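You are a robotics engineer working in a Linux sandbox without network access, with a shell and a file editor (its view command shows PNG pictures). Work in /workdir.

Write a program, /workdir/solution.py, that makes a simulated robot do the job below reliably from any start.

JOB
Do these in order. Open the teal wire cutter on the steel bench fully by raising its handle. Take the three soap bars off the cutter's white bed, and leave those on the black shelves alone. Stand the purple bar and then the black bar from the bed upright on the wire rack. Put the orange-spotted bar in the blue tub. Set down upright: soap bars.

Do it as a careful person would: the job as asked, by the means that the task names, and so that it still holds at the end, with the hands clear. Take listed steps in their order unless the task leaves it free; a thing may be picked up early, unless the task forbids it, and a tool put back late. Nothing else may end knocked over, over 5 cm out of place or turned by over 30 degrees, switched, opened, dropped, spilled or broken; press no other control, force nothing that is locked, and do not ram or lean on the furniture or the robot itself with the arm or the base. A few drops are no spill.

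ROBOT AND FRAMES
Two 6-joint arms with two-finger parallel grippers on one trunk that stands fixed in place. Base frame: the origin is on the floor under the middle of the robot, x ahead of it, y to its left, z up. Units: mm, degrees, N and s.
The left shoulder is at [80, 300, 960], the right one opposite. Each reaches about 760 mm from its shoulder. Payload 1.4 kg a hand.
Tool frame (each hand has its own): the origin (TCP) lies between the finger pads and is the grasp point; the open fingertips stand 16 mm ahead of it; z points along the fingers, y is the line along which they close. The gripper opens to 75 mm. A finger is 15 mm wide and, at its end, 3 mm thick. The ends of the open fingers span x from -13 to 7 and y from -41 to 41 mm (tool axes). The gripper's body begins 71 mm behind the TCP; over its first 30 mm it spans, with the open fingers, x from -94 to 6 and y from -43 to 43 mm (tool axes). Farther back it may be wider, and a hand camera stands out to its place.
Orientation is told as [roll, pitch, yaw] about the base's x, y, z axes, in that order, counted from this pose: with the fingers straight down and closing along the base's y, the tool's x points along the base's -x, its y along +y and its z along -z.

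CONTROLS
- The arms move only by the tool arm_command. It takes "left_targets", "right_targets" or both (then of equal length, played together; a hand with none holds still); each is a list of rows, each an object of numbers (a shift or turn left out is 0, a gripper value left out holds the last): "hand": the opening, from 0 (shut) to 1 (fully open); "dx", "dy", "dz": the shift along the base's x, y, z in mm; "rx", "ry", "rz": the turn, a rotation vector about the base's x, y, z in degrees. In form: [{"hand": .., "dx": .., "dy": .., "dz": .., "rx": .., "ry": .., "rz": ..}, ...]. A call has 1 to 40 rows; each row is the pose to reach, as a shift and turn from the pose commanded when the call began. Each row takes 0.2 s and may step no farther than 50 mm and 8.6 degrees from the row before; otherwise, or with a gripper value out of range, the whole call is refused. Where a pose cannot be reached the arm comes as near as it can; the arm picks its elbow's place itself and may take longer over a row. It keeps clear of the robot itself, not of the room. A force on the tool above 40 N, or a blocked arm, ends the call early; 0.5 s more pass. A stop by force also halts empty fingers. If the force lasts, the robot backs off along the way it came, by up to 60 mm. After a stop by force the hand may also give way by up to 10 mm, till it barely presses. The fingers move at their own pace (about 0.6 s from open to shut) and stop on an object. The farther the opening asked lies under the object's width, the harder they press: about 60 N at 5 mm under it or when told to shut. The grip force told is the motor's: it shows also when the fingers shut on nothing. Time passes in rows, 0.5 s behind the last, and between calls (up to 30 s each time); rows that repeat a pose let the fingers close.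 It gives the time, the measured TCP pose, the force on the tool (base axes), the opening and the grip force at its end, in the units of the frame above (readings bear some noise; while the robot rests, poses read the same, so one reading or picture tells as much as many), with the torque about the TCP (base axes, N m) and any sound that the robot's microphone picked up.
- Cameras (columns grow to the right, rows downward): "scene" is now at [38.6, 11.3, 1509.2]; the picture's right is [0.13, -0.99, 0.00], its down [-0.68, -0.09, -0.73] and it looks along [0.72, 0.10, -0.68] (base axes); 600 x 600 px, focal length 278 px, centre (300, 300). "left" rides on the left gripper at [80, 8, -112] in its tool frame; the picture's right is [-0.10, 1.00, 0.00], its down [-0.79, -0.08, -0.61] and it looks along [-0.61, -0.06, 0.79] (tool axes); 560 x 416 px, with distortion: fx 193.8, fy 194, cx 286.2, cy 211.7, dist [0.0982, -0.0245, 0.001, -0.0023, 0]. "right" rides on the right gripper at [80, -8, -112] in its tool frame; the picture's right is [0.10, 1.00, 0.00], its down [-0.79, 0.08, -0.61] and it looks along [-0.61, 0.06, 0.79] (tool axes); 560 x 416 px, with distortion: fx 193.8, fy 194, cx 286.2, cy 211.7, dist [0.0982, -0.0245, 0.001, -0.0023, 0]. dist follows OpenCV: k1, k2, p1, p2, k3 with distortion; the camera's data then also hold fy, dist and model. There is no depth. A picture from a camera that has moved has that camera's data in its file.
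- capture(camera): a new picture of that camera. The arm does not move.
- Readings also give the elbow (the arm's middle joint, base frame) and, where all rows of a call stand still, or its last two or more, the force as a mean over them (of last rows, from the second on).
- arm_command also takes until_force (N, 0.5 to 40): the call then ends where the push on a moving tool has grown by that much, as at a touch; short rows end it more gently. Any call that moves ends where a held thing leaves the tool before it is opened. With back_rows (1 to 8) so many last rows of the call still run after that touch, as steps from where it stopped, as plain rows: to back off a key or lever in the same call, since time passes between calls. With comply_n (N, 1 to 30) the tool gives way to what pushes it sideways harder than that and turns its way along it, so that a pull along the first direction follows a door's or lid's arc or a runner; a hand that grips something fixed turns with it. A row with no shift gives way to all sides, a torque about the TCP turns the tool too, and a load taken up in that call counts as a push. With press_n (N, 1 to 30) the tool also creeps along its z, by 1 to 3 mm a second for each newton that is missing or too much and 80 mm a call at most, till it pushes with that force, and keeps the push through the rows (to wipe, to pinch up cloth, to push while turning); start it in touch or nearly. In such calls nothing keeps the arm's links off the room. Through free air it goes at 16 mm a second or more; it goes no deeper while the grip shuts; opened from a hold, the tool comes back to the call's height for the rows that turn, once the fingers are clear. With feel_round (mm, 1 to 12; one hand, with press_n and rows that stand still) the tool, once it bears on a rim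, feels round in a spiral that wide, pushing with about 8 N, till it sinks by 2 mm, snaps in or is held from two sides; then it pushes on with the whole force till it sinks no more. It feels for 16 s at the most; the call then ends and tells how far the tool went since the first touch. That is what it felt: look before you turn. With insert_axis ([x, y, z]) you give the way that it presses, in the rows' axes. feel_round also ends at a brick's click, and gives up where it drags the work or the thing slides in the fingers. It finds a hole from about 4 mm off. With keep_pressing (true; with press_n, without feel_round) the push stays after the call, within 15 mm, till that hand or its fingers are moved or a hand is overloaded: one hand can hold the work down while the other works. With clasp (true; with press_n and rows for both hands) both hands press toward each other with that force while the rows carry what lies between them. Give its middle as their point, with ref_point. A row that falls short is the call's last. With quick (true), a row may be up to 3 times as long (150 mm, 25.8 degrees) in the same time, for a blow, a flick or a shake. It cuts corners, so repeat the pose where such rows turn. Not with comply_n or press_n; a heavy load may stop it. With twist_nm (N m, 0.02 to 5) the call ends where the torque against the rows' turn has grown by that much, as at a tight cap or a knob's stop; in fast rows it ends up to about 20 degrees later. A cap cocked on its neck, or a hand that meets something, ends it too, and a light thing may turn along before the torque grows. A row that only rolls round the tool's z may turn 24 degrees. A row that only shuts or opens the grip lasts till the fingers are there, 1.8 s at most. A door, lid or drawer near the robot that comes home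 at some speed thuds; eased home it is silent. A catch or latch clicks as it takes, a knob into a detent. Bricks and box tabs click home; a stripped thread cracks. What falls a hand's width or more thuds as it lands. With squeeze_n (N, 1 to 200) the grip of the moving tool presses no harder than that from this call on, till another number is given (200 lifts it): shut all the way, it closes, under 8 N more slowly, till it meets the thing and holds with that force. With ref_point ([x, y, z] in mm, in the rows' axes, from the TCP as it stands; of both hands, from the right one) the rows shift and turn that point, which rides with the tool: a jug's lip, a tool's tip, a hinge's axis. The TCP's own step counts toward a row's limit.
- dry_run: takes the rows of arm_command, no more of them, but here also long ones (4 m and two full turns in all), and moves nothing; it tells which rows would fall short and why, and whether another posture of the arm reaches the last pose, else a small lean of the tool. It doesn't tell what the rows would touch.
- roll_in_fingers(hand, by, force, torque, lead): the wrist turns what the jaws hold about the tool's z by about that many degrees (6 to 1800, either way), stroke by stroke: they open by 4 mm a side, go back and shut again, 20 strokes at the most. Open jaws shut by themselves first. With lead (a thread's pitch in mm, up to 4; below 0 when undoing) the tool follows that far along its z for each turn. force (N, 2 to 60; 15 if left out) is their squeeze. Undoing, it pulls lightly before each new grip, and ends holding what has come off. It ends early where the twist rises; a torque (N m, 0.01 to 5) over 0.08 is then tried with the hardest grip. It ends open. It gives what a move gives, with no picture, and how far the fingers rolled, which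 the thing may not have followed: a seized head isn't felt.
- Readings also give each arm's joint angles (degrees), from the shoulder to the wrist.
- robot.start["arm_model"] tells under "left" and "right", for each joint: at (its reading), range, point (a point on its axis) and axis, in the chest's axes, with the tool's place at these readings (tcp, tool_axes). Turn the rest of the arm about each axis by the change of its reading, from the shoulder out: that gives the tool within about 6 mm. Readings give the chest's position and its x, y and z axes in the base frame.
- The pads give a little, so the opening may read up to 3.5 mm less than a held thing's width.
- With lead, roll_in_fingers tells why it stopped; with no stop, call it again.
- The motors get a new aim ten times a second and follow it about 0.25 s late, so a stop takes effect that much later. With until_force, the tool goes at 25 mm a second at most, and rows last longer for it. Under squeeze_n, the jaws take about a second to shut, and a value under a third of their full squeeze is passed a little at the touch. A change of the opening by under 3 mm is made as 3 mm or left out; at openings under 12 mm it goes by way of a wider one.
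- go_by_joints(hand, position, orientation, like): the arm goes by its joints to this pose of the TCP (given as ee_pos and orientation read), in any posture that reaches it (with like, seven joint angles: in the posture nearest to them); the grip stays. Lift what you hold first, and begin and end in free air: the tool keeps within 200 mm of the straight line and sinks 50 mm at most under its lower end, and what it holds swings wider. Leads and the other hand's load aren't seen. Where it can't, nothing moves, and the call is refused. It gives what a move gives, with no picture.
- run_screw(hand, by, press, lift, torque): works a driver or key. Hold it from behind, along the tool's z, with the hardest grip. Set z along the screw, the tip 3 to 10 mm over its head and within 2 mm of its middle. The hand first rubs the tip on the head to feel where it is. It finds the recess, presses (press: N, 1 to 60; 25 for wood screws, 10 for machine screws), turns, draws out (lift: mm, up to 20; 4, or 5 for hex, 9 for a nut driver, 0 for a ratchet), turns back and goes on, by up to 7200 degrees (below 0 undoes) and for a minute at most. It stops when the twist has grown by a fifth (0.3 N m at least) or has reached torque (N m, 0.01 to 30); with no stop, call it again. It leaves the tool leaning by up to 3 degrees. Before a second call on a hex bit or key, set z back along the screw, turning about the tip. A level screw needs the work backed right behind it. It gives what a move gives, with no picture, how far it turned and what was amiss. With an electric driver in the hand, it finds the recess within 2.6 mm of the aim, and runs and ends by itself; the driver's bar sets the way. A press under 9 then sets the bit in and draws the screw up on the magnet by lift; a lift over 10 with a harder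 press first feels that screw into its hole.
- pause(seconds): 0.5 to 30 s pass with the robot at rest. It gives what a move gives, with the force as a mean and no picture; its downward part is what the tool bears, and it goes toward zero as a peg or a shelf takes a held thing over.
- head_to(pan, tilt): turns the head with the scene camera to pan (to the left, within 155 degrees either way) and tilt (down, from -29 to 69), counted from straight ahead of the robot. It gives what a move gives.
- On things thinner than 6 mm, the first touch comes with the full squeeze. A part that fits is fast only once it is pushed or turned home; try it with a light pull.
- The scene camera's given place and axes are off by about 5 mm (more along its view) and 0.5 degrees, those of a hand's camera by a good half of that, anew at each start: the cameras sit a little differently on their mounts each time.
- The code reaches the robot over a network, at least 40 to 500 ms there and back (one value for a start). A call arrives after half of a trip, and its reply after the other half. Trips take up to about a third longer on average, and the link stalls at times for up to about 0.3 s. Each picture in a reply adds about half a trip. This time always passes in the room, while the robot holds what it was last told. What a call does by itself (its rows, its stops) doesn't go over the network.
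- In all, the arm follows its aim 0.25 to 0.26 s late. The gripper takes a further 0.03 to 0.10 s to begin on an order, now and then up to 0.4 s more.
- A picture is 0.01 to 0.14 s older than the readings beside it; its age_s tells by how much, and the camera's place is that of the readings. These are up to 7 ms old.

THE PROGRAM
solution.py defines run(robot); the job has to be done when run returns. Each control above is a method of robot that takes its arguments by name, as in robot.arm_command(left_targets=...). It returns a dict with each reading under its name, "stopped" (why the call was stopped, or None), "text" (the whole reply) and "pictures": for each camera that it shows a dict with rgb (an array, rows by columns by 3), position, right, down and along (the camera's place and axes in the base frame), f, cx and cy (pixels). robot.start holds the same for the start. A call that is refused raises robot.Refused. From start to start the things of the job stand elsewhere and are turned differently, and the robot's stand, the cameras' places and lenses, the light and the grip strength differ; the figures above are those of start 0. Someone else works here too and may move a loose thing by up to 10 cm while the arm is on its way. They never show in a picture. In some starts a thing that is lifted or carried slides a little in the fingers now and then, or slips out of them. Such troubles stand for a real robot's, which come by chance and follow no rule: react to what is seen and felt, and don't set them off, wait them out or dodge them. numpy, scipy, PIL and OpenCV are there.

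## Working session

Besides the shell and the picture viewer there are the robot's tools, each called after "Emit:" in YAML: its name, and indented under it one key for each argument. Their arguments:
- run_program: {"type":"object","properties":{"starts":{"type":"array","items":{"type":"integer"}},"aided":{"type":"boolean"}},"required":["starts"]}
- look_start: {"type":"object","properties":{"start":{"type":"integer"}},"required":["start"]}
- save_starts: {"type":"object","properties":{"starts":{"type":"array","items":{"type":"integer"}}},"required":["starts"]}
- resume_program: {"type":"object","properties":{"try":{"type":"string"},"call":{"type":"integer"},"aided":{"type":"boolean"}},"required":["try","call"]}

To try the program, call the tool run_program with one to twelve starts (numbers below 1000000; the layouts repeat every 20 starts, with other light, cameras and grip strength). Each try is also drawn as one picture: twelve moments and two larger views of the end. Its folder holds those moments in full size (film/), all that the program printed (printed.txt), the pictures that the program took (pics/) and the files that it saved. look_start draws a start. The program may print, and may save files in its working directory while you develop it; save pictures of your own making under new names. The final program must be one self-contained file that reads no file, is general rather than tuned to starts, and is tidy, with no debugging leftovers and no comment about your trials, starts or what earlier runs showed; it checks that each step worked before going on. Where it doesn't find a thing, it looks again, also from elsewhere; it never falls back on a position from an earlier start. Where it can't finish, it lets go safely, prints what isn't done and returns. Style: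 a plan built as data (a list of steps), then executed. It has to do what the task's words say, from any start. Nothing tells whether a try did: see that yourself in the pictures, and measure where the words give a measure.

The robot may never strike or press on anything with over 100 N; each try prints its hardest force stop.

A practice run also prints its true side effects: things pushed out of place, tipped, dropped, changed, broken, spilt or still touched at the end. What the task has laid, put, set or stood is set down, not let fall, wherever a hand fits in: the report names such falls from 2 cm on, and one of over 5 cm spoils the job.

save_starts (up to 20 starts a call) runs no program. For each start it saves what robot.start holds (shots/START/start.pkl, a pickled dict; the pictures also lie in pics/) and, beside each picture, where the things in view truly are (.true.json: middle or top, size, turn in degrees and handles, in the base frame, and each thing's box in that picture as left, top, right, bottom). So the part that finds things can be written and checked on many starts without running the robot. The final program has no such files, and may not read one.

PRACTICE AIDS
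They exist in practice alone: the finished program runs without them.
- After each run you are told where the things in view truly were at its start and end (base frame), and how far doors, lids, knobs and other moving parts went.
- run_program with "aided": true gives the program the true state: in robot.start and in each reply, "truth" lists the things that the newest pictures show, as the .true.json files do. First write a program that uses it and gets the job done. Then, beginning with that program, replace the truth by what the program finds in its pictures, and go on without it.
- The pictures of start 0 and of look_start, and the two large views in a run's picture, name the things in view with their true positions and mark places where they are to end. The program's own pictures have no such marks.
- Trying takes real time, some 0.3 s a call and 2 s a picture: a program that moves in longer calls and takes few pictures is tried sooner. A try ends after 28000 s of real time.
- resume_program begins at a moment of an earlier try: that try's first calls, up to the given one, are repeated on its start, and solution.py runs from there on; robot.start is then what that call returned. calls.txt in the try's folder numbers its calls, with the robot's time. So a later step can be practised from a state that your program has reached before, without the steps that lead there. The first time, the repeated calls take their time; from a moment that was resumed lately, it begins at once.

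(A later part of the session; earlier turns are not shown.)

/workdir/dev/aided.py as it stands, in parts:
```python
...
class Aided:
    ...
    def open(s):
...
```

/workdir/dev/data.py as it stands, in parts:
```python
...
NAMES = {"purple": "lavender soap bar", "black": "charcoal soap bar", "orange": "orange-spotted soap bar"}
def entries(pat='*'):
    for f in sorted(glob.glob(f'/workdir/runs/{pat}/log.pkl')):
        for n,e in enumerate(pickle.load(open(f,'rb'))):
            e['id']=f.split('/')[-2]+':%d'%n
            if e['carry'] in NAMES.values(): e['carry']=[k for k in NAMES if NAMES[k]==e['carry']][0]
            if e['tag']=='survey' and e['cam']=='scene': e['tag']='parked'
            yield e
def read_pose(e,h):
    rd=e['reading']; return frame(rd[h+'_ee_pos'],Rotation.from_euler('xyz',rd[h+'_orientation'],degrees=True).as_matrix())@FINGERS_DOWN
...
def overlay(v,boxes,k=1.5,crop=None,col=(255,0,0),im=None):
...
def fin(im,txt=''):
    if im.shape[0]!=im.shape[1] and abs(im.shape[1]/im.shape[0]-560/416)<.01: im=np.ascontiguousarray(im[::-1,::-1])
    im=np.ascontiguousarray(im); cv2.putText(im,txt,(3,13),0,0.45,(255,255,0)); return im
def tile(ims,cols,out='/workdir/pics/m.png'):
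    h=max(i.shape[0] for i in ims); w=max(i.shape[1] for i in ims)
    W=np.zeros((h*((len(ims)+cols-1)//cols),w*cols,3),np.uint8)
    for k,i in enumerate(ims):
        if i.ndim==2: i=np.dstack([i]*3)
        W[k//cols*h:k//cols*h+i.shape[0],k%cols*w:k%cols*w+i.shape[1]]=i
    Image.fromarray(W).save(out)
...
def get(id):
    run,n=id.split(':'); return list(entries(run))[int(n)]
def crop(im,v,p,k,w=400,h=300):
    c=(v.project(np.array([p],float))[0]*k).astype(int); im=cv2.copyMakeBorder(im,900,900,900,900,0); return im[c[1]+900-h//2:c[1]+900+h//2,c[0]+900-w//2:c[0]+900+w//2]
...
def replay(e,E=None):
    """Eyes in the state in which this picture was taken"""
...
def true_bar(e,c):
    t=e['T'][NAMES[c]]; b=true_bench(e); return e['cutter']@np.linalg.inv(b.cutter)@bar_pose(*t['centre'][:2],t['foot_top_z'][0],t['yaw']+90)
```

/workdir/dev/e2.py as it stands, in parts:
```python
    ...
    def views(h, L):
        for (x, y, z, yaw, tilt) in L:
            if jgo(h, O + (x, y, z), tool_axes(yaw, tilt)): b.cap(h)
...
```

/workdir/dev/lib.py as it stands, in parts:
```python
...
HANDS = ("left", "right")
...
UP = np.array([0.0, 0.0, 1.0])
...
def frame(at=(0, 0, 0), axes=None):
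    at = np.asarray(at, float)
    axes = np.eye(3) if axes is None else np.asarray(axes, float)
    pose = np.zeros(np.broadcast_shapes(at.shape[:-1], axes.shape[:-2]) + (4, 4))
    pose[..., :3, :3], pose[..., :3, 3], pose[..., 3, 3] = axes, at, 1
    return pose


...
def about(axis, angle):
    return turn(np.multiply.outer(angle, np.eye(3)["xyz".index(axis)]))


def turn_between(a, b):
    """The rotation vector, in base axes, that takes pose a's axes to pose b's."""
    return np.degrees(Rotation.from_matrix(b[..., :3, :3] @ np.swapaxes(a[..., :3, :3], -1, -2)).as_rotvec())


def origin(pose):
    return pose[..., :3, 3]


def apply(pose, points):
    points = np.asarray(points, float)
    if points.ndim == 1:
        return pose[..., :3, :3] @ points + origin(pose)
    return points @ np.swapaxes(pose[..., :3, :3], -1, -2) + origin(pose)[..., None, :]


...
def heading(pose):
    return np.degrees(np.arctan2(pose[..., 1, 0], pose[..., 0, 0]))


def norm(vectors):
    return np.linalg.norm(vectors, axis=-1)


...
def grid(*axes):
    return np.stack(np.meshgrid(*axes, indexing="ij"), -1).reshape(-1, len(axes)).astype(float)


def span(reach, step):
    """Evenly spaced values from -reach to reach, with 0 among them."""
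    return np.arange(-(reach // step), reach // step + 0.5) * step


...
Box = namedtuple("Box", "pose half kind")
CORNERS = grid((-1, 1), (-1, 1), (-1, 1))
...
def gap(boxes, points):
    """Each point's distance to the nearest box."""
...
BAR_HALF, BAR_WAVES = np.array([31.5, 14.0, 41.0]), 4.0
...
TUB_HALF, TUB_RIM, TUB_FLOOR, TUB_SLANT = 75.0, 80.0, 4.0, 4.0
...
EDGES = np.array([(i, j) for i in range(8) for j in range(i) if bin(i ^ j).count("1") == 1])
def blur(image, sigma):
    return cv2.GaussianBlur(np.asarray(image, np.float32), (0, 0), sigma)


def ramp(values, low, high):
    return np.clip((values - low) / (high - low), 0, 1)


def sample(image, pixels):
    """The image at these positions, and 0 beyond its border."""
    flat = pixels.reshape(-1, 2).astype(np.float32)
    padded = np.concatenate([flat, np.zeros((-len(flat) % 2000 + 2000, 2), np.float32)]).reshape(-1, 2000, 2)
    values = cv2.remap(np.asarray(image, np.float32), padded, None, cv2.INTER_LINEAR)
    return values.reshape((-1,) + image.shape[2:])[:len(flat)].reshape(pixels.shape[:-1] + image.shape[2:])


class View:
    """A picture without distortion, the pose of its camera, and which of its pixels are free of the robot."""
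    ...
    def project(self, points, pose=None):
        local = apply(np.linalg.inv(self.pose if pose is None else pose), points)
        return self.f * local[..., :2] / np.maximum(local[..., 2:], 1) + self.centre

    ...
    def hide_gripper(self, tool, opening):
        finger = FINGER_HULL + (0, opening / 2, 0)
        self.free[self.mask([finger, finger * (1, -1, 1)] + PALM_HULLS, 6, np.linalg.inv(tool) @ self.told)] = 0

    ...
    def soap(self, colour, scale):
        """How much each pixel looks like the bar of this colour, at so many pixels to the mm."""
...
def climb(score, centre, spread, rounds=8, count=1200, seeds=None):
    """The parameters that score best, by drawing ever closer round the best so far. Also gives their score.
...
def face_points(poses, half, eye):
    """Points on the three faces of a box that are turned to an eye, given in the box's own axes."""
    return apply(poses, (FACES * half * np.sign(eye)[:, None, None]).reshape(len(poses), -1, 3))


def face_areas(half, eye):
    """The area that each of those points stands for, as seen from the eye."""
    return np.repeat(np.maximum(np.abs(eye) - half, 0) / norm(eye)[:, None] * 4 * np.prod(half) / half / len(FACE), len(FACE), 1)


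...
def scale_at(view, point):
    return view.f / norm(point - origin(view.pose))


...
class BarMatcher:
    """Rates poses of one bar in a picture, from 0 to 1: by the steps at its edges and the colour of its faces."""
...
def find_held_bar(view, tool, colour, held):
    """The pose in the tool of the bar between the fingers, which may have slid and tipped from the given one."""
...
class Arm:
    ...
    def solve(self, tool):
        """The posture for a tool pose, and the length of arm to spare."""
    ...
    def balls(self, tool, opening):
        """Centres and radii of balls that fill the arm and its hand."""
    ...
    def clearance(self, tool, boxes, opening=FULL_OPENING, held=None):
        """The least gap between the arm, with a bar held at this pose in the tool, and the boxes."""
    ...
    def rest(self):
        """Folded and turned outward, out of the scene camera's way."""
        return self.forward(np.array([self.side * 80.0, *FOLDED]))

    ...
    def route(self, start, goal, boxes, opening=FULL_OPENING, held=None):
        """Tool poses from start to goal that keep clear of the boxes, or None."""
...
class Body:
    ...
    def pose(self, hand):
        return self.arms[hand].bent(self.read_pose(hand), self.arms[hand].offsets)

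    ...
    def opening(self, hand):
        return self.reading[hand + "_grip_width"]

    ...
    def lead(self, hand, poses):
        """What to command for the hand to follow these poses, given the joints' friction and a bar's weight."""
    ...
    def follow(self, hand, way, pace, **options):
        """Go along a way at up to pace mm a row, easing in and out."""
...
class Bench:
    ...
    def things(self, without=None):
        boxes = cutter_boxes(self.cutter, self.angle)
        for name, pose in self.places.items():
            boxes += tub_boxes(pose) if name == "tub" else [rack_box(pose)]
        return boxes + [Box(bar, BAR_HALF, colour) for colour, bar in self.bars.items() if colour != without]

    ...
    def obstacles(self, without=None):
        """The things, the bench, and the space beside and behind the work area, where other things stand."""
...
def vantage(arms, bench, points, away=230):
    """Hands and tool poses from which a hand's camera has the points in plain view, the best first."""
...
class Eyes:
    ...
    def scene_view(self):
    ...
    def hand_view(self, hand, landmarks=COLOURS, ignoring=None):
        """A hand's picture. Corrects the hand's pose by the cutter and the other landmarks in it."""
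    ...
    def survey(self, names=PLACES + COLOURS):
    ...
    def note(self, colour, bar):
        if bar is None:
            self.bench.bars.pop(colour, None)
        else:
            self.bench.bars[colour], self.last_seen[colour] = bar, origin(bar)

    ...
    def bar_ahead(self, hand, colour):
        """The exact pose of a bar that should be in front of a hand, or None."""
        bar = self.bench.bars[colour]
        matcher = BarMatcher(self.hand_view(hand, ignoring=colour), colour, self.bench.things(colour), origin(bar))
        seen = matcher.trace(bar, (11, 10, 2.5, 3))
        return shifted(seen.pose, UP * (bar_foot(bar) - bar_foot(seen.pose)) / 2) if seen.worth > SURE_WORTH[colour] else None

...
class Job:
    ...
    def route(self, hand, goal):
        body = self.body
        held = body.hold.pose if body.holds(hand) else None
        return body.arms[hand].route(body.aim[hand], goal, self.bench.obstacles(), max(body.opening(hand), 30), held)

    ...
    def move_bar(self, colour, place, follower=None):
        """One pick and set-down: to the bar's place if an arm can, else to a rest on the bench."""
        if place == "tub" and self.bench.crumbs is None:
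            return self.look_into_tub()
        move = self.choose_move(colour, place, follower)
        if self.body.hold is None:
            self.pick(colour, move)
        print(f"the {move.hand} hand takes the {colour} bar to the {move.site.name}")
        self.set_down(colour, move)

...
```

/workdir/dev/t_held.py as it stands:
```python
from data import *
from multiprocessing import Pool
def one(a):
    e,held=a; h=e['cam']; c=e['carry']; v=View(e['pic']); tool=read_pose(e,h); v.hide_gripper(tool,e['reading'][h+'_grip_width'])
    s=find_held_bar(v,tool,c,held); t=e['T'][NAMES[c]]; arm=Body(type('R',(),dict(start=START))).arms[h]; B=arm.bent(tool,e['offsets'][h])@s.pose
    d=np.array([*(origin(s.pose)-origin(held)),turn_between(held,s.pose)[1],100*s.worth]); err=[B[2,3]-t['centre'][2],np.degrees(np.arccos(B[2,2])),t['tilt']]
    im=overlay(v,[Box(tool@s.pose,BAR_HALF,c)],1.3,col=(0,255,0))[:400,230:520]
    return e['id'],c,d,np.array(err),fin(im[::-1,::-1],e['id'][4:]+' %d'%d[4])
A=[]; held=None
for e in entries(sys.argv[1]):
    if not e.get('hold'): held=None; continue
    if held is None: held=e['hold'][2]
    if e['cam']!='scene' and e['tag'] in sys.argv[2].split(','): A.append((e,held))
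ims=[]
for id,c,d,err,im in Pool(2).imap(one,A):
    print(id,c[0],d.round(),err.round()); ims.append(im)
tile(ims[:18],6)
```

View /workdir/runs/013_start23/film.png

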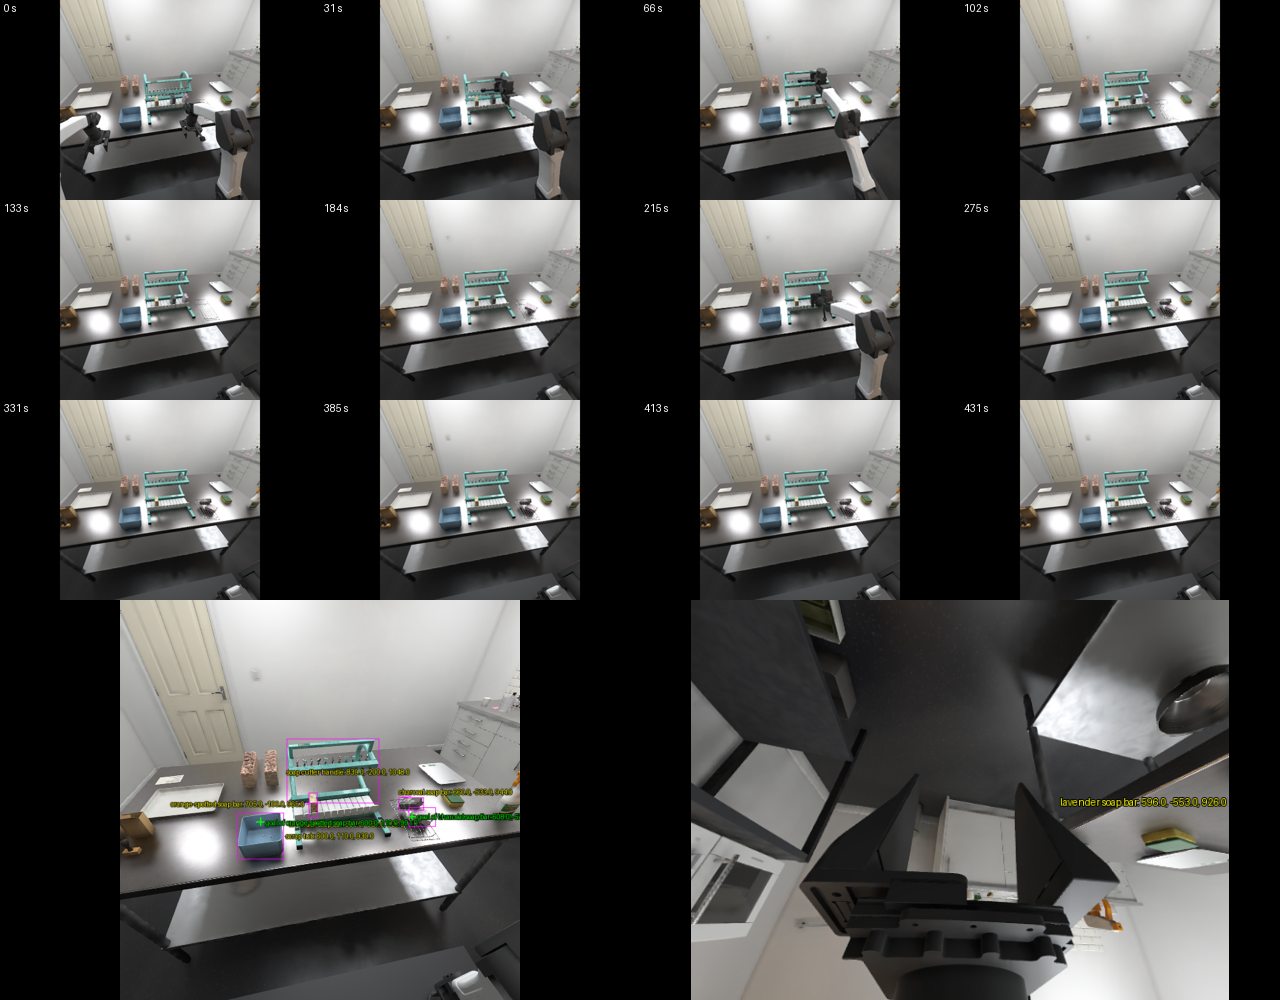

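```bash
cd /workdir/dev && cat > w13.py <<'E'
from data import *
e=get(sys.argv[1]); c=sys.argv[2]; eyes=replay(e); h=e['cam']; body=eyes.body; b=eyes.bench
seen=eyes.bar_ahead(h,c); eyes.note(c,seen); arm=body.arms[h]
print('seen',origin(seen),heading(seen),'true',origin(true_bar(e,c)),'aim',origin(body.aim[h]),'pose',origin(body.pose(h)),'open',body.opening(h), 'offs',arm.offsets)
here=body.aim[h]; print('room',arm.clearance(here,b.obstacles(),body.opening(h)), 'posture',arm.solve(here))
way=arm.route(here,arm.rest(),b.obstacles(),max(body.opening(h),30))
for w in way[:14]:
    cs,r=arm.balls(w,body.opening(h)); g=gap([Box(seen,BAR_HALF,c)],cs)-r
    print(apply(np.linalg.inv(seen),origin(w)).round(),g.min().round(),g.argmin(),arm.solve(w)[0].round())
im=overlay(eyes.hand_view(h),b.things(),1.5); tile([fin(im)],1)
E
OMP_NUM_THREADS=1 python w13.py 013_start23:19 purple; grep -n -B8 -A3 "capture" ../runs/013_start23/calls.txt | sed -n 1,1p; awk '$2>150 && $2<185' ../runs/013_start23/calls.txt | tr '\n' ';'
```

```text
seen [ 641.9 -512.   955. ] -48.10295212789386 true [ 634.9 -509.8  953. ] aim [ 639.4 -511.9 1016.5] pose [ 639.5 -513.2 1014. ] open 52.2 offs [ 1.2 -2.8  3.1 -1.3  3.   2.1]
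room 15.419267654418945 posture (array([-13.3,  44.2,  38.5,  42.9,  31. ,  20.3]), np.float64(28.85552373462224))
[-2. -2. 61.] 15.0 0 [-13.  44.  39.  43.  31.  20.]
[ -1. -21.  67.] 17.0 0 [-15.  42.  40.  44.  30.  20.]
[ -1. -41.  73.] 22.0 0 [-17.  40.  41.  45.  29.  19.]
[ -2. -60.  79.] 33.0 0 [-19.  38.  43.  47.  28.  18.]
[ -5. -80.  84.] 49.0 0 [-20.  37.  44.  48.  27.  18.]
[ -7. -99.  89.] 67.0 0 [-22.  35.  46.  49.  27.  17.]
[ -11. -117.   94.] 85.0 0 [-24.  33.  47.  50.  26.  17.]
[ -16. -136.   99.] 102.0 6 [-26.  31.  48.  52.  25.  16.]
[ -21. -154.  103.] 118.0 6 [-27.  29.  50.  53.  24.  15.]
[ -28. -171.  107.] 134.0 6 [-29.  27.  51.  54.  23.  15.]
[ -35. -188.  111.] 151.0 6 [-31.  25.  53.  55.  22.  14.]
[ -43. -205.  115.] 167.0 6 [-33.  23.  54.  56.  21.  13.]
[ -51. -221.  118.] 184.0 6 [-34.  21.  55.  58.  20.  13.]
[ -60. -236.  121.] 200.0 6 [-36.  19.  57.  59.  19.  12.]
1-1 1.9 s arm_command
53 152.5 s arm_command;54 154.1 s arm_command;55 156.1 s arm_command;56 156.4 s capture;57 159.9 s arm_command;58 162.6 s arm_command;59 162.9 s capture;60 164.1 s capture;61 166.3 s arm_command;62 167.7 s arm_command;63 169.1 s arm_command;64 170.6 s arm_command;65 172.0 s arm_command;66 173.4 s arm_command;67 173.7 s capture;68 175.3 s arm_command;69 176.7 s arm_command;70 178.7 s arm_command;71 179.0 s capture;72 183.8 s arm_command;
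```

View /workdir/pics/m.png

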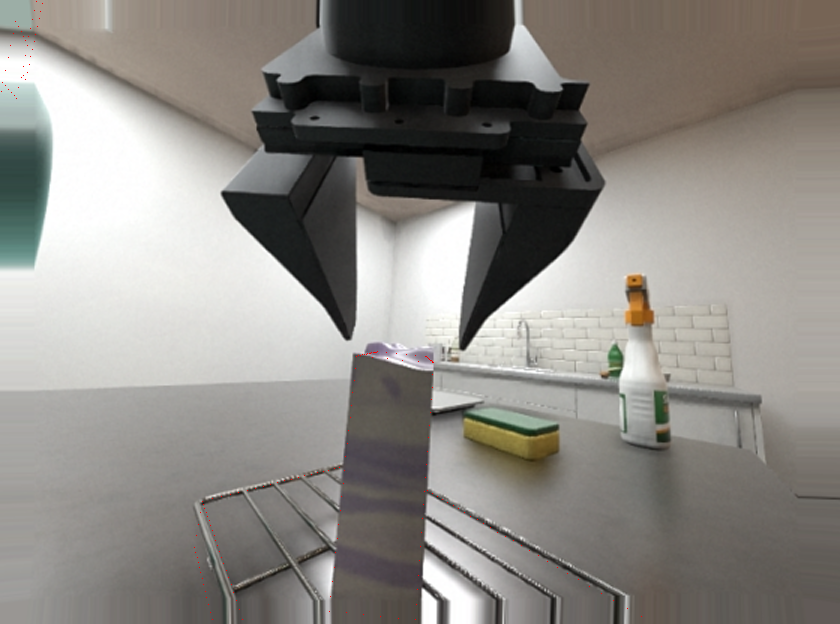

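```bash
cd /workdir/dev && OMP_NUM_THREADS=1 python t_held.py '013_*' lift_out,confirm_spot 2>&1 | tr '\n' ';' | sed 's/013_start//g; s/\.//g'; cat > t_held2.py <<'E'
from data import *
ims=[]
for id in sys.argv[1:]:
    L=list(entries(id.split(':')[0])); n=int(id.split(':')[1]); e=L[n]; k=n
    while L[k-1]['hold']: k-=1
    held=L[k]['hold'][2]; h=e['cam']; c=e['carry']; v=View(e['pic']); tool=read_pose(e,h); v.hide_gripper(tool,e['reading'][h+'_grip_width'])
    s=find_held_bar(v,tool,c,held); im=overlay(v,[Box(tool@s.pose,BAR_HALF,c)],1.3,col=(0,255,0)); im=overlay(v,[Box(tool@held,BAR_HALF,c)],1.3,im=im)[:400,200:550]
    m=BarMatcher(v,c,[],origin(tool)); ims+=[fin(im[::-1,::-1],id[4:]+' %.2f kept %.2f'%(s.worth,m((tool@held)[None],1)[0])), (cv2.resize(m.soap*v.free*255,None,fx=1.3,fy=1.3)[:400,200:550][::-1,::-1]).astype(np.uint8)]
tile(ims,4)
E
```

```text
21:6 p [ 8  2 -1  2 52] [1 2 1];21:8 p [ 6  3 -2  2 42] [4 2 2];21:14 b [ 16  -0 -36  -8  63] [14  9  0];21:16 b [ 9  2 -2 -0 55] [ 1  8 10];21:25 b [ 50   0 -15  -3  55] [-23   5   9];21:40 o [ 3  2  1 -2 65] [1 2 1];21:42 o [ 5  2 -5 -3 63] [5 4 1];23:15 p [ 9 -0 -4 13 45] [ 1 13  1];23:17 p [ 9  0  3 20 37] [-2 20  1];23:25 b [ 7  2  0  0 53] [-2  1  1];23:27 b [ 4  2  0 -4 53] [-1  5  0];27:9 p [ 4 -1 -2  3 49] [1 3 0];27:10 p [41 -1  9  3 50] [-34   4   1];27:18 p [ 4  0 -3 -2 66] [6 2 1];27:20 p [ 4  1 -4 -3 64] [-6  3  2];27:26 b [ 6 -2 -4 -5 57] [-3  5  0];27:27 b [ 3 -2 -1  5 48] [-1  5  0];27:33 b [ 3  0 -0 -3 62] [1 2 1];27:35 b [ 3 -0  0 -1 62] [-0  1  1];27:43 o [ 2 -1 -3 -3 68] [1 3 0];27:45 o [ 3 -2 -3 -1 65] [2 1 1];29:6 p [ 7 -0 -3  7 56] [-2  7  1];29:8 p [ 6 -0 -2  7 48] [4 8 2];29:14 b [33 -1 12 -9 60] [9 9 2];29:16 b [43 -0 15  2 63] [-12  11   5];29:26 o [ 8  0 -2 -2 65] [1 2 0];29:28 o [10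  2 -4 -6 63] [2 6 2];
```

```bash
cd /workdir/dev && OMP_NUM_THREADS=1 python t_held2.py 013_start21:14 013_start21:25 013_start27:10 013_start23:17 013_start29:14 013_start29:16
```

```text
(no output)
```

View /workdir/pics/m.png

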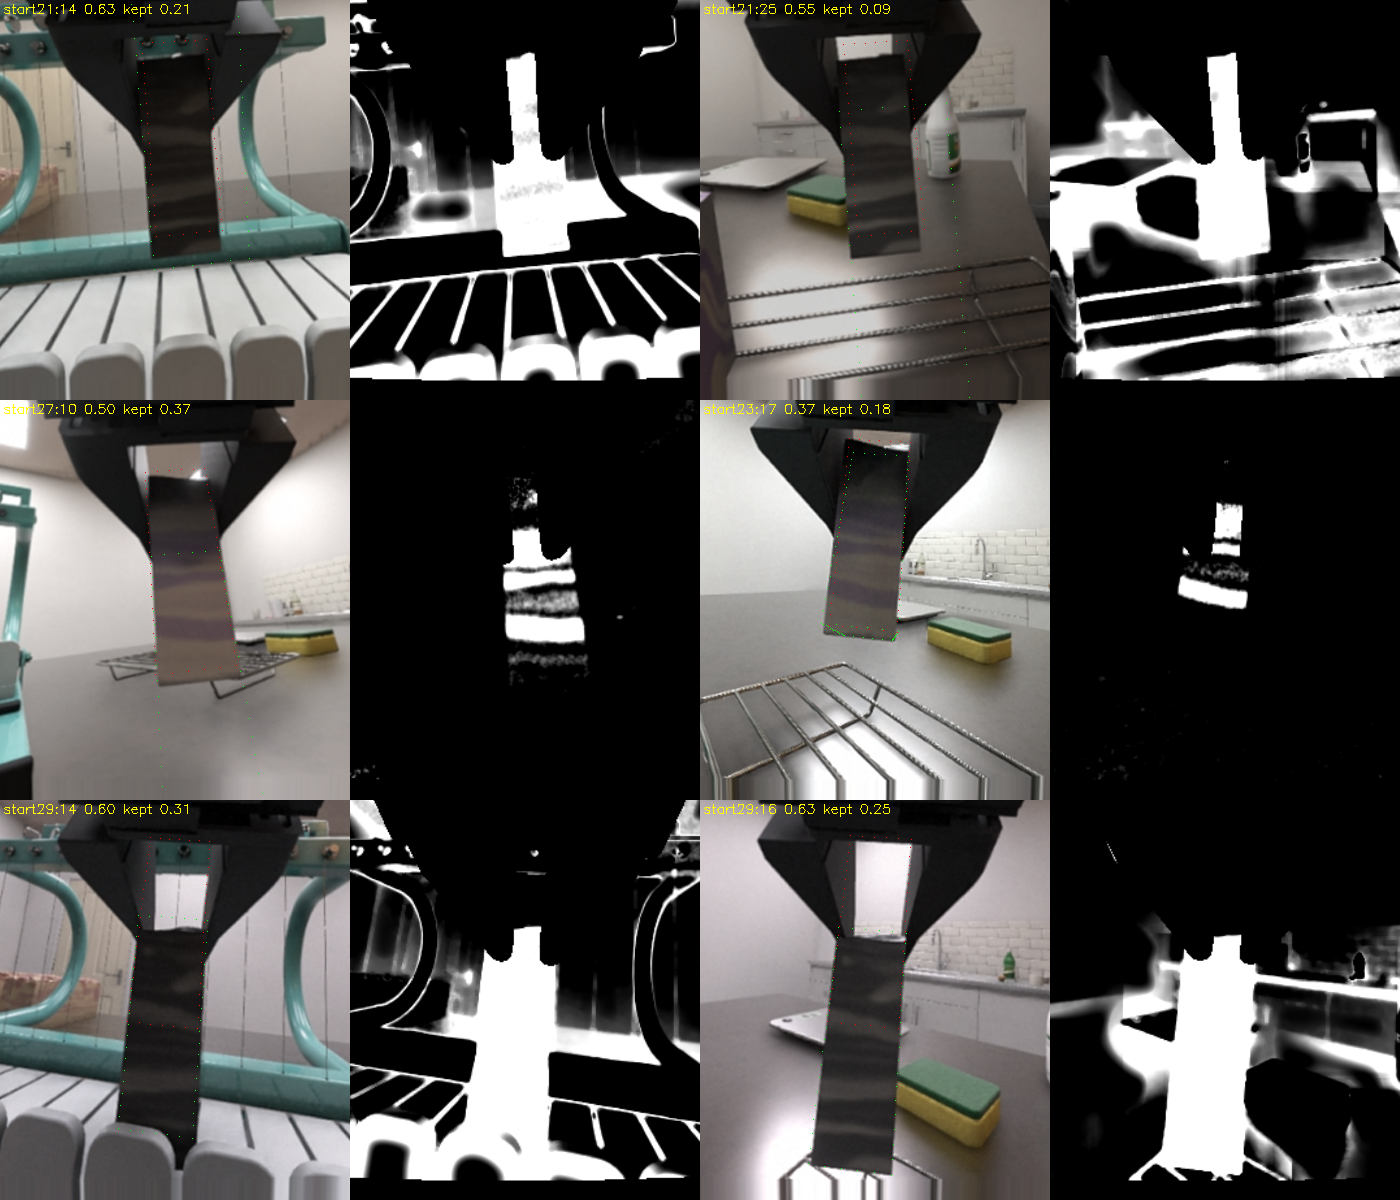

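```bash
cd /workdir/dev && cat > t_held3.py <<'E'
from data import *
from multiprocessing import Pool
import lib
class M2(BarMatcher):
    POINTS = np.linspace(*np.swapaxes(np.minimum(CORNERS[EDGES] * BAR_HALF, BAR_HALF - BAR_WAVES * UP), 0, 1), 17, axis=1)[:, 1::2]
    def __call__(self, poses, fineness):
        reach = max(7 * self.scale, 1.1) ** (1 - fineness) * max(1.1, 0.9*self.scale) ** fineness
        if reach not in self.blurred:
            self.blurred[reach] = blur(self.tones, 0.5 * reach)
        eye = apply(np.linalg.inv(poses), origin(self.view.pose))
        facing = (self.MIDDLES * eye[:, None] - BAR_HALF) / norm(eye)[:, None, None]
        less, more = np.moveaxis(np.sort(facing - 9 * (self.MIDDLES == 0), -1)[..., 1:], -1, 0)
        pixels, shown = self.shown(apply(poses, self.POINTS.reshape(-1, 3)).reshape(-1, *self.POINTS.shape))
        along = pixels[:, :, -1] - pixels[:, :, 0]
        across = (reach * along[..., ::-1] * (1, -1) / (norm(along)[..., None] + 1e-6))[:, :, None]
        steps = norm(sample(self.blurred[reach], pixels + across) - sample(self.blurred[reach], pixels - across))
        lengths = (norm(along) * np.where(less > 0, 0.7 * ramp(less, 0.03, 0.2), more > 0))[..., None] * shown / 8
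        lengths = lengths * np.where(self.MIDDLES[:,2]==0,1,W)[:,None]
        edges = (lengths * steps / (steps + 0.5)).sum((1,2)) / (lengths.sum((1,2)) + 40 * self.scale)
        pixels, shown = self.shown(face_points(poses, BAR_HALF, eye))
        areas = face_areas(BAR_HALF, eye) + 1e-6
        coloured = ramp((areas * shown * sample(self.soap, pixels)).sum(1) / ((areas * shown).sum(1) + 100), 0.0, 0.4)
        return edges * np.sqrt(coloured)
W=float(sys.argv[2])
def one(a):
    e,held=a; h=e['cam']; c=e['carry']; v=View(e['pic']); tool=read_pose(e,h); v.hide_gripper(tool,e['reading'][h+'_grip_width'])
    m=M2(v,c,[],origin(tool))
    def slid(p): return frame(origin(held)+p[...,:3]@held[:3,:3].T)@about('y',p[...,3])@frame(axes=held[:3,:3])
    out=[]
    for zs,z0,sd in ((span(8,2),0,6),(np.arange(-48,-15,2),-30,25)):
        def score(d,f): return m(tool@slid(d),f)-0.01*(((d-(0,0,z0,0))/(7,2,sd,9))**2).sum(1)-((d[:,2]>-16)&(z0<0))-((d[:,2]<-14)&(z0==0))
        p,w=climb(score,None,(4,1,4,5),8,600,grid(span(12,4),(-2,0,2),zs,span(18,6))); out.append((p,w))
    t=e['T'][NAMES[c]]
    return e['id'][2:].replace('_start','_'),c,out
A=[]; held=None
for e in entries(sys.argv[1]):
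    if not e.get('hold'): held=None; continue
    if held is None: held=e['hold'][2]
    if e['cam']!='scene' and not (e['id'].startswith('012_start29') and int(e['id'].split(':')[1])>23): A.append((e,held))
R=Pool(2).map(one,A); R.sort(key=lambda r:r[2][1][1]-r[2][0][1])
for id,c,((p,w),(q,u)) in R[:3]+R[-22:]: print(id,c[0],'%.2f %.2f'%(w,u),p.round().astype(int),q.round().astype(int))
print(len(R),np.median([r[2][0][0] for r in R],0),np.std([r[2][0][0] for r in R[:-10]],0))
E
OMP_NUM_THREADS=1 python t_held3.py '01[23]_*' 2
```

```text
3_23:27 b 0.66 0.36 [2 2 0 0] [  7   1 -17  12]
3_27:27 b 0.65 0.38 [ 0 -2 -1  2] [ -1  -2 -26   4]
3_29:6 p 0.69 0.49 [-7  0 -3  3] [  6   0 -16  -3]
3_23:17 p 0.54 0.47 [-4  1 -4  8] [  4   0 -40   1]
2_31:23 o 0.74 0.68 [ 0 -1 -4  0] [  4  -1 -17 -17]
3_21:17 b 0.63 0.58 [ 8 -3 -5  0] [  2  -2 -31  -2]
3_21:43 o 0.13 0.08 [-4  0  0 -3] [  1  -1 -16  -8]
2_31:24 o 0.72 0.67 [-1 -1 -4  0] [  3  -2 -16 -18]
2_31:14 b 0.69 0.65 [-4 -2 -9 -5] [  1  -3 -16  10]
3_21:8 p 0.55 0.51 [-8  3 -7  5] [  0   3 -16  18]
2_31:15 b 0.71 0.67 [-4 -2 -8 -3] [  1  -2 -16  12]
3_21:14 b 0.70 0.67 [ 7 -2 -5 -1] [ -4  -2 -16   4]
3_27:9 p 0.67 0.64 [-4 -1 -3  1] [ -3  -1 -23   1]
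3_27:46 o 0.00 0.00 [0 0 0 0] [  0   0 -30   0]
3_21:22 b 0.42 0.44 [ -2  -1  -5 -11] [  3  -1 -22 -10]
2_29:11 p 0.62 0.65 [ 1  0 -5 -4] [  3   0 -34  -8]
3_23:15 p 0.62 0.67 [-5  1 -4  9] [ -5   2 -16   5]
2_29:10 p 0.60 0.67 [-1  0 -5 -5] [  3   0 -34  -8]
2_29:7 p 0.60 0.67 [ 1  0 -2 -8] [  7  -1 -35 -11]
3_29:14 b 0.57 0.65 [ -5  -1 -13  -6] [  0  -1 -35  -7]
2_29:17 b 0.57 0.68 [  2  -1  -8 -11] [  7   0 -32  -6]
2_29:20 b 0.53 0.70 [ 0 -1 -7 -8] [  4  -1 -31 -10]
3_29:16 b 0.54 0.73 [-4  0 -2 -3] [ -4   0 -45   0]
2_29:23 b 0.52 0.72 [ -6   0   9 -11] [  4  -1 -33 -10]
3_29:17 b 0.53 0.74 [-11   0  -4 -10] [ -3   0 -50  -2]
66 [-2.7 -0.1 -2.7 -0. ] [4.5 1.7 2.4 3.5]
```

```bash
cd /workdir/dev && python - <<'E'
s=open('t_held3.py').read()
a=s.index("        lengths = lengths * np.where"); b=s.index("W=float")
s=s[:a]+'''        mm=norm(self.POINTS[:,-1]-self.POINTS[:,0])/7*np.where(self.MIDDLES[:,2]==0,1,W)
        w=(mm*np.where(less > 0, 0.7 * ramp(less, 0.03, 0.2), more > 0))[...,None]*shown
        edges = (w * (steps / (steps + 0.5)-TH)).sum((1,2))/100
        pixels, shown = self.shown(face_points(poses, BAR_HALF, eye))
        areas = face_areas(BAR_HALF, eye) + 1e-6
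        return edges + K*(areas * shown * (sample(self.soap, pixels)-0.3)).sum(1)/2000
TH=float(sys.argv[3]); K=float(sys.argv[4])
'''+s[b:]
s=s.replace("R[:3]+R[-22:]","R[-15:]").replace("print(id,c[0],'%.2f %.2f'%(w,u),p.round().astype(int),q.round().astype(int))","print(id,c[0],'%.2f %.2f'%(w,u),int(q[2]),end=' | ')").replace("if e['cam']!='scene' and","if e['cam']==e['hold'][0] and e['id'][2:] not in ('3_start27:46','3_start21:43') and")
open('t_held3.py','w').write(s)
E
for p in "1.5 0.5 0" "1.5 0.5 0.2" "1.5 0.6 0.1"; do echo $p; OMP_NUM_THREADS=1 python t_held3.py '01[23]_*' $p; done
```

```text
1.5 0.5 0
3_27:33 b 0.86 0.99 -16 | 3_29:14 b 0.27 0.43 -18 | 3_21:14 b 0.23 0.41 -47 | 3_23:25 b 0.82 1.04 -24 | 2_31:14 b 0.69 0.93 -17 | 2_29:23 b 0.33 0.58 -37 | 2_29:11 p 0.39 0.64 -41 | 2_29:10 p 0.42 0.75 -42 | 3_29:17 b 0.43 0.77 -51 | 3_29:16 b 0.25 0.60 -45 | 2_28:8 p 0.46 0.82 -16 | 2_29:7 p 0.39 0.89 -43 | 2_31:15 b 0.61 1.13 -18 | 2_29:20 b 0.16 0.69 -39 | 2_29:17 b 0.55 1.17 -37 | 63 [ 0.7 -0.4 -4.5 13.9] [ 6.6  1.8  7.1 14.4]
1.5 0.5 0.2
2_31:23 o 1.05 1.13 -26 | 3_27:35 b 0.94 1.04 -16 | 3_29:14 b 0.36 0.48 -18 | 3_27:33 b 0.93 1.08 -16 | 3_23:25 b 0.92 1.09 -24 | 2_29:11 p 0.49 0.70 -41 | 2_29:10 p 0.48 0.77 -41 | 2_31:14 b 0.78 1.12 -19 | 3_29:16 b 0.27 0.65 -47 | 3_29:17 b 0.46 0.89 -51 | 2_29:7 p 0.41 0.88 -44 | 2_29:23 b 0.35 0.82 -35 | 2_31:15 b 0.72 1.22 -18 | 2_29:20 b 0.18 0.79 -37 | 2_29:17 b 0.62 1.23 -38 | 63 [-0.1 -0.5 -5.2 12.2] [ 6.9  1.7  6.8 14.8]
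1.5 0.6 0.1
3_21:14 b 0.36 0.38 -16 | 2_30:23 o 0.55 0.58 -20 | 2_29:10 p 0.29 0.35 -42 | 2_31:23 o 0.70 0.76 -16 | 2_31:24 o 0.65 0.72 -27 | 3_27:33 b 0.58 0.71 -16 | 3_23:25 b 0.55 0.72 -24 | 2_29:7 p 0.21 0.46 -43 | 2_31:14 b 0.41 0.68 -18 | 3_29:16 b -0.02 0.37 -45 | 3_29:17 b 0.16 0.56 -49 | 2_31:15 b 0.40 0.84 -18 | 2_29:20 b 0.05 0.56 -35 | 2_29:17 b 0.26 0.77 -38 | 2_29:23 b 0.05 0.57 -34 | 63 [ 0.2 -0.3 -4.7 10.9] [ 7.2  1.6  6.1 15. ]
```

```bash
cd /workdir/dev && cat > t_held4.py <<'E'
from data import *
from multiprocessing import Pool
def tones(v):
    t=np.dstack([v.light/0.25,v.red/0.1,v.blue/0.1]); return t
def episode(L):
    ref,rest=L[0],L[1:]; c=rest[0]['carry']; h=rest[0]['cam']; eyes=replay(ref); views=[]
    hv=eyes.hand_view; eyes.hand_view=lambda *a,**k:(views.append(hv(*a,**k)),views[-1])[1]
    bar=eyes.bar_ahead(h,c); v=views[0]
    if bar is None: bar=eyes.bench.bars[c]
    eye=apply(np.linalg.inv(bar),origin(v.pose)); side=np.sign(eye[0])
    P=grid([side*31.5],span(10,2.5),np.arange(-40,34,1.5)).reshape(9,-1,3)
    m=BarMatcher(v,c,eyes.bench.things(c),origin(bar)); px,shown=m.shown(apply(bar,P.reshape(-1,3)))
    def hp(v,s): t=tones(v); return blur(t,0.7*s)-blur(t,4*s)
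    def prof(v,px):
        t=sample(tones(v),px).reshape(px.shape[:-2]+(9,-1,3)); return t[...,2:,:]-t[...,:-2,:]
    T0=prof(v,px); sh=shown.reshape(9,-1); W0=(sh[:,2:]&sh[:,:-2])[...,None]; T0=np.tanh(3*T0)
    held=rest[0]['hold'][2]; out=[]
    for e in rest:
        u=View(e['pic']); tool=read_pose(e,h); u.hide_gripper(tool,e['reading'][h+'_grip_width'])
        def slid(p): return frame(origin(held)+p[...,:3]@held[:3,:3].T)@about('y',p[...,3])@frame(axes=held[:3,:3])
        def score(d,f):
            px=u.project(apply(tool@slid(d),P.reshape(-1,3))); T=np.tanh(3*prof(u,px))
            return (T*T0*W0).sum((1,2,3))/np.sqrt((T*T*W0).sum((1,2,3))*(T0*T0*W0).sum()+1e-6)-0.03*((d/(7,2,60,9))**2).sum(1)
        r=[]
        for zs in (span(12,1.5),np.arange(-51,-15,1.5)):
            r.append(climb(lambda d,f:score(d,f)-((d[:,2]<zs.min())|(d[:,2]>zs.max())),None,(3,1,2,4),6,300,grid(span(12,4),(-2,0,2),zs,span(12,6))))
        out.append((e['id'][2:].replace('_start','_'),c,r))
    return out
A=[]; last=None
for e in entries(sys.argv[1]):
    if not e.get('hold'):
        cur=None
        if e['cam']!='scene': last=e
    elif e['cam']==e['hold'][0] and not (e['id'].startswith('012_start29') and int(e['id'].split(':')[1])>23) and e['tag']!='set_down':
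        if cur is None: cur=[last]; A.append(cur)
        cur.append(e)
R=sum(Pool(2).map(episode,A),[]); R.sort(key=lambda r:r[2][1][1]-r[2][0][1])
for id,c,((p,w),(q,u)) in R[-20:]: print(id,c[0],'%.2f %.2f'%(w,u),p.round().astype(int),q.round().astype(int))
print(len(R),np.median([r[2][0][0] for r in R],0),np.std([r[2][0][0] for r in R[:-10]],0))
E
OMP_NUM_THREADS=1 python t_held4.py '01[23]_*'
```

```text
3_27:20 p 0.47 0.22 [ 0  0 -2 -4] [  4   0 -35   3]
2_28:14 b 0.56 0.32 [-4  0 -6  1] [ -2   0 -28   2]
3_27:33 b 0.38 0.17 [-3  0 -3  0] [  0  -2 -27   1]
3_21:14 b 0.57 0.38 [ 0 -1 -4 -1] [  1   0 -30   4]
3_23:27 b 0.42 0.23 [2 0 1 1] [  0   0 -24   5]
2_30:14 b 0.46 0.28 [ 0  0  1 -1] [  4   1 -35   1]
3_27:35 b 0.37 0.21 [-2  1 -1 -2] [ -3   2 -24  -1]
2_31:14 b 0.38 0.25 [-4 -2 -9 -1] [  1  -1 -32   1]
3_29:28 o 0.90 0.79 [-1  2 -7  0] [  3   1 -17  13]
2_31:23 o 0.89 0.80 [ 1 -1 -8 -3] [  7  -2 -17   5]
3_23:25 b 0.31 0.23 [ 0  0 -2  4] [  0   0 -24   4]
3_27:27 b 0.32 0.27 [-1 -2  2 -1] [ -2  -1 -23   1]
3_27:26 b 0.31 0.28 [-2 -1  1  0] [  3  -1 -32   0]
2_29:17 b 0.16 0.39 [ 0  0  8 -2] [ 12   0 -38 -10]
2_29:23 b 0.22 0.50 [1 0 2 1] [  6   0 -39   0]
2_29:20 b 0.18 0.48 [ 0 -1  0  0] [  9   0 -38  -5]
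3_29:16 b 0.18 0.56 [-2  0  6 -4] [ -1  -1 -47   1]
3_29:14 b 0.14 0.54 [-4  0  7 -5] [ -5  -1 -42   0]
2_29:10 p 0.31 0.75 [ 2  0 -1  0] [  4   1 -34 -10]
2_29:7 p 0.18 0.70 [-4  0 -2  0] [  6   0 -33 -14]
41 [ 0.  -0.1 -1.2 -0.3] [1.7 1.2 2.7 1.4]
```

```bash
cd /workdir/dev && cat > v1.py <<'E'
from data import *
# colour:id ... : picture with believed bars (red), true (green); soap map
ims=[]
for a in sys.argv[1:]:
    c,id=a.split(':',1); e=get(id); eyes=replay(e); b=eyes.bench
    if b.cutter is None: eyes.survey(); e['cutter']=b.cutter
    v=eyes.scene_view() if e['cam']=='scene' else eyes.hand_view(e['cam'],ignoring=c)
    t=true_bar(e,c); p=np.array([*origin(t)[:2],e['T'][NAMES[c]]['centre'][2]]); k=5 if e['cam']=='scene' else 1.4
    im=overlay(v,[Box(b.bars[c],BAR_HALF,c)] if c in b.bars else [],k)
    s=cv2.resize(v.soap(c,scale_at(v,p))*v.free*255,None,fx=k,fy=k).astype(np.uint8); f=(lambda x:x) if e['cam']=='scene' else (lambda x:x[::-1,::-1])
    ims+=[fin(f(crop(im,v,p,k,300,300)),a[:1]+id[2:].replace('start','')),f(crop(s,v,p,k,300,300))]
tile(ims,4)
E
OMP_NUM_THREADS=1 python v1.py orange:013_start21:3 orange:013_start21:31 purple:013_start23:20 purple:013_start23:21 black:013_start23:30 black:013_start23:31 black:013_start29:3 purple:013_start21:18
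```

```text
(no output)
```

View /workdir/pics/m.png

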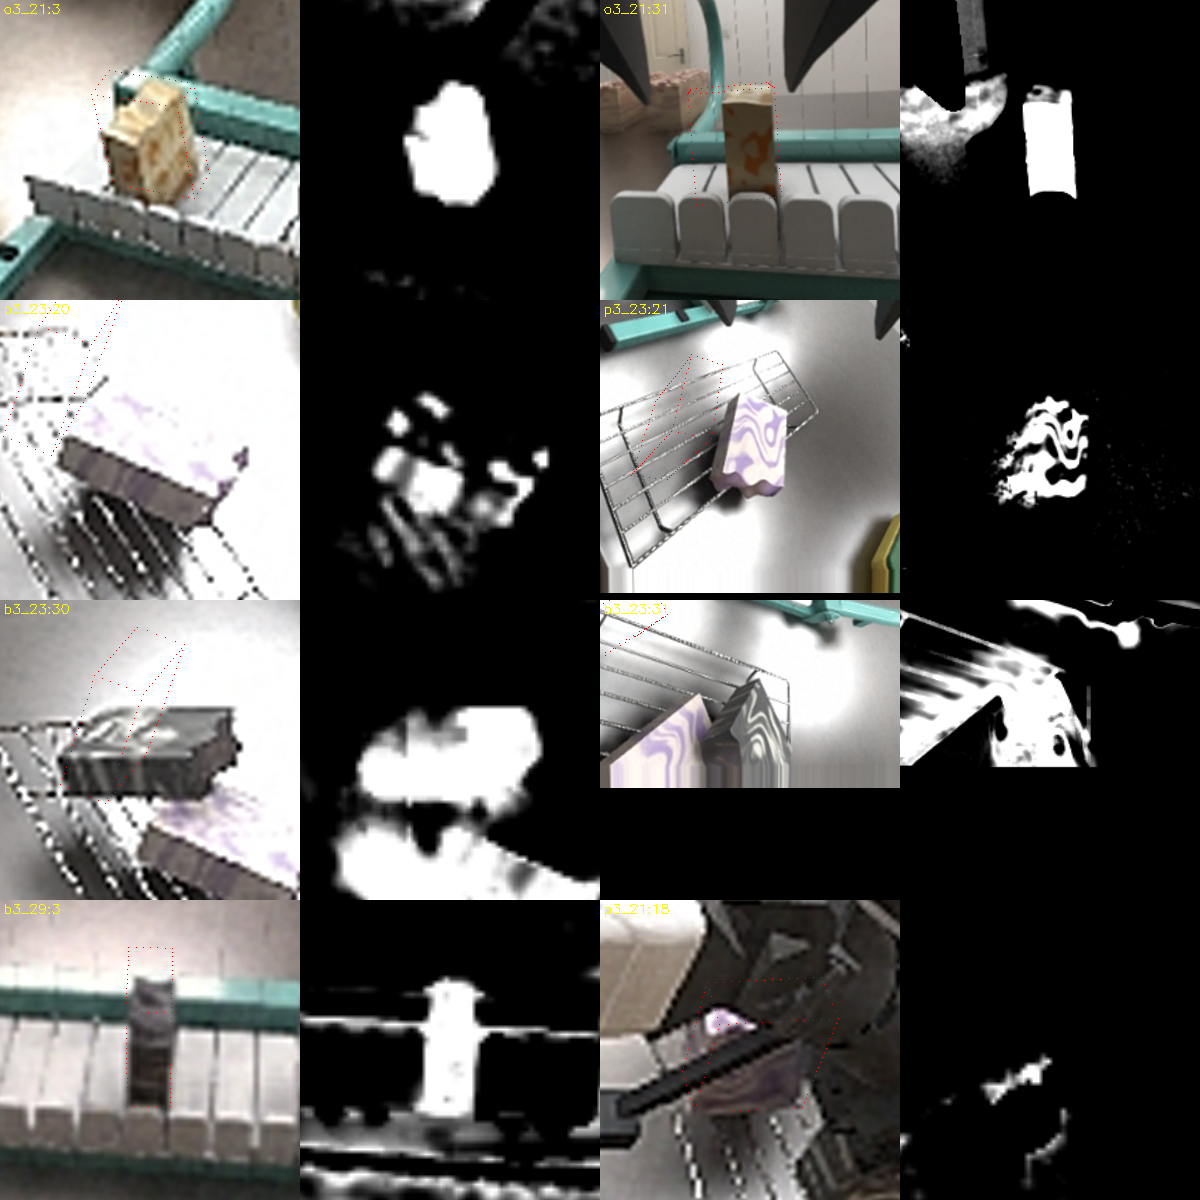

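```bash
cd /workdir/dev && cat > w14.py <<'E'
from data import *
e=get('013_start23:32'); eyes=replay(e); body=eyes.body; b=eyes.bench
for h in HANDS: body.sent[h]=body.read_pose(h)
pts=apply(b.places["tub"], grid((-50, 50), (-50, 50), (TUB_FLOOR,)))
h,pose=vantage(body.arms,b,pts,230)[0]; arm=body.arms[h]
way=arm.route(body.aim[h],pose,b.obstacles(),75); print(h,len(way)); P=arm.solve(way)[0]; print(P[::6].round())
def send(hand,poses,**o):
    cmd=body.lead(hand,poses); print(len(poses),norm(np.diff(origin(cmd),axis=0)).round(),norm(turn_between(cmd[:-1],cmd[1:])).round(), norm(turn_between(body.sent[hand],cmd)).round()); body.aim[hand]=poses[-1]; body.sent[hand]=cmd[-1]
body.send=send; body.follow(h,way,38)
E
OMP_NUM_THREADS=1 python w14.py
```

```text
left 98
[[ 80. -15.  92.  80.   0.   0.]
 [ 68. -15.  92.  80.   0.   0.]
 [ 56. -15.  92.  80.   0.   0.]
 [ 44. -15.  92.  80.   0.   0.]
 [ 32. -15.  92.  80.   0.   0.]
 [ 20. -15.  92.  80.   0.   0.]
 [  8. -15.  92.  80.   0.   0.]
 [ -4. -15.  92.  80.   0.   0.]
 [-16. -15.  92.  80.   0.   0.]
 [-20. -10.  86.  80.   1.   8.]
 [-20.  -3.  78.  81.   2.  20.]
 [-20.   4.  70.  81.   4.  32.]
 [-20.  11.  62.  82.   5.  44.]
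 [-20.  18.  53.  82.   7.  56.]
 [-20.  25.  45.  82.   8.  67.]
 [-20.  32.  37.  83.   9.  79.]
 [-20.  39.  29.  83.  11.  91.]]
30 [29. 29. 29. 29. 29. 29. 29. 29. 29. 29. 29. 29. 29. 29. 17. 20. 21. 22. 22. 22. 22. 22. 22. 22. 21. 21. 21. 20. 10.] [7. 7. 7. 7. 7. 7. 7. 7. 7. 7. 7. 7. 7. 7. 7. 7. 7. 7. 7. 7. 7. 7. 7. 7. 7. 7. 7. 7. 3.] [  4.  11.  17.  24.  31.  37.  44.  51.  58.  64.  71.  78.  84.  91.  98. 105. 111. 118. 124. 131. 137. 143. 150. 156. 162. 169. 175. 179. 173. 170.]
```

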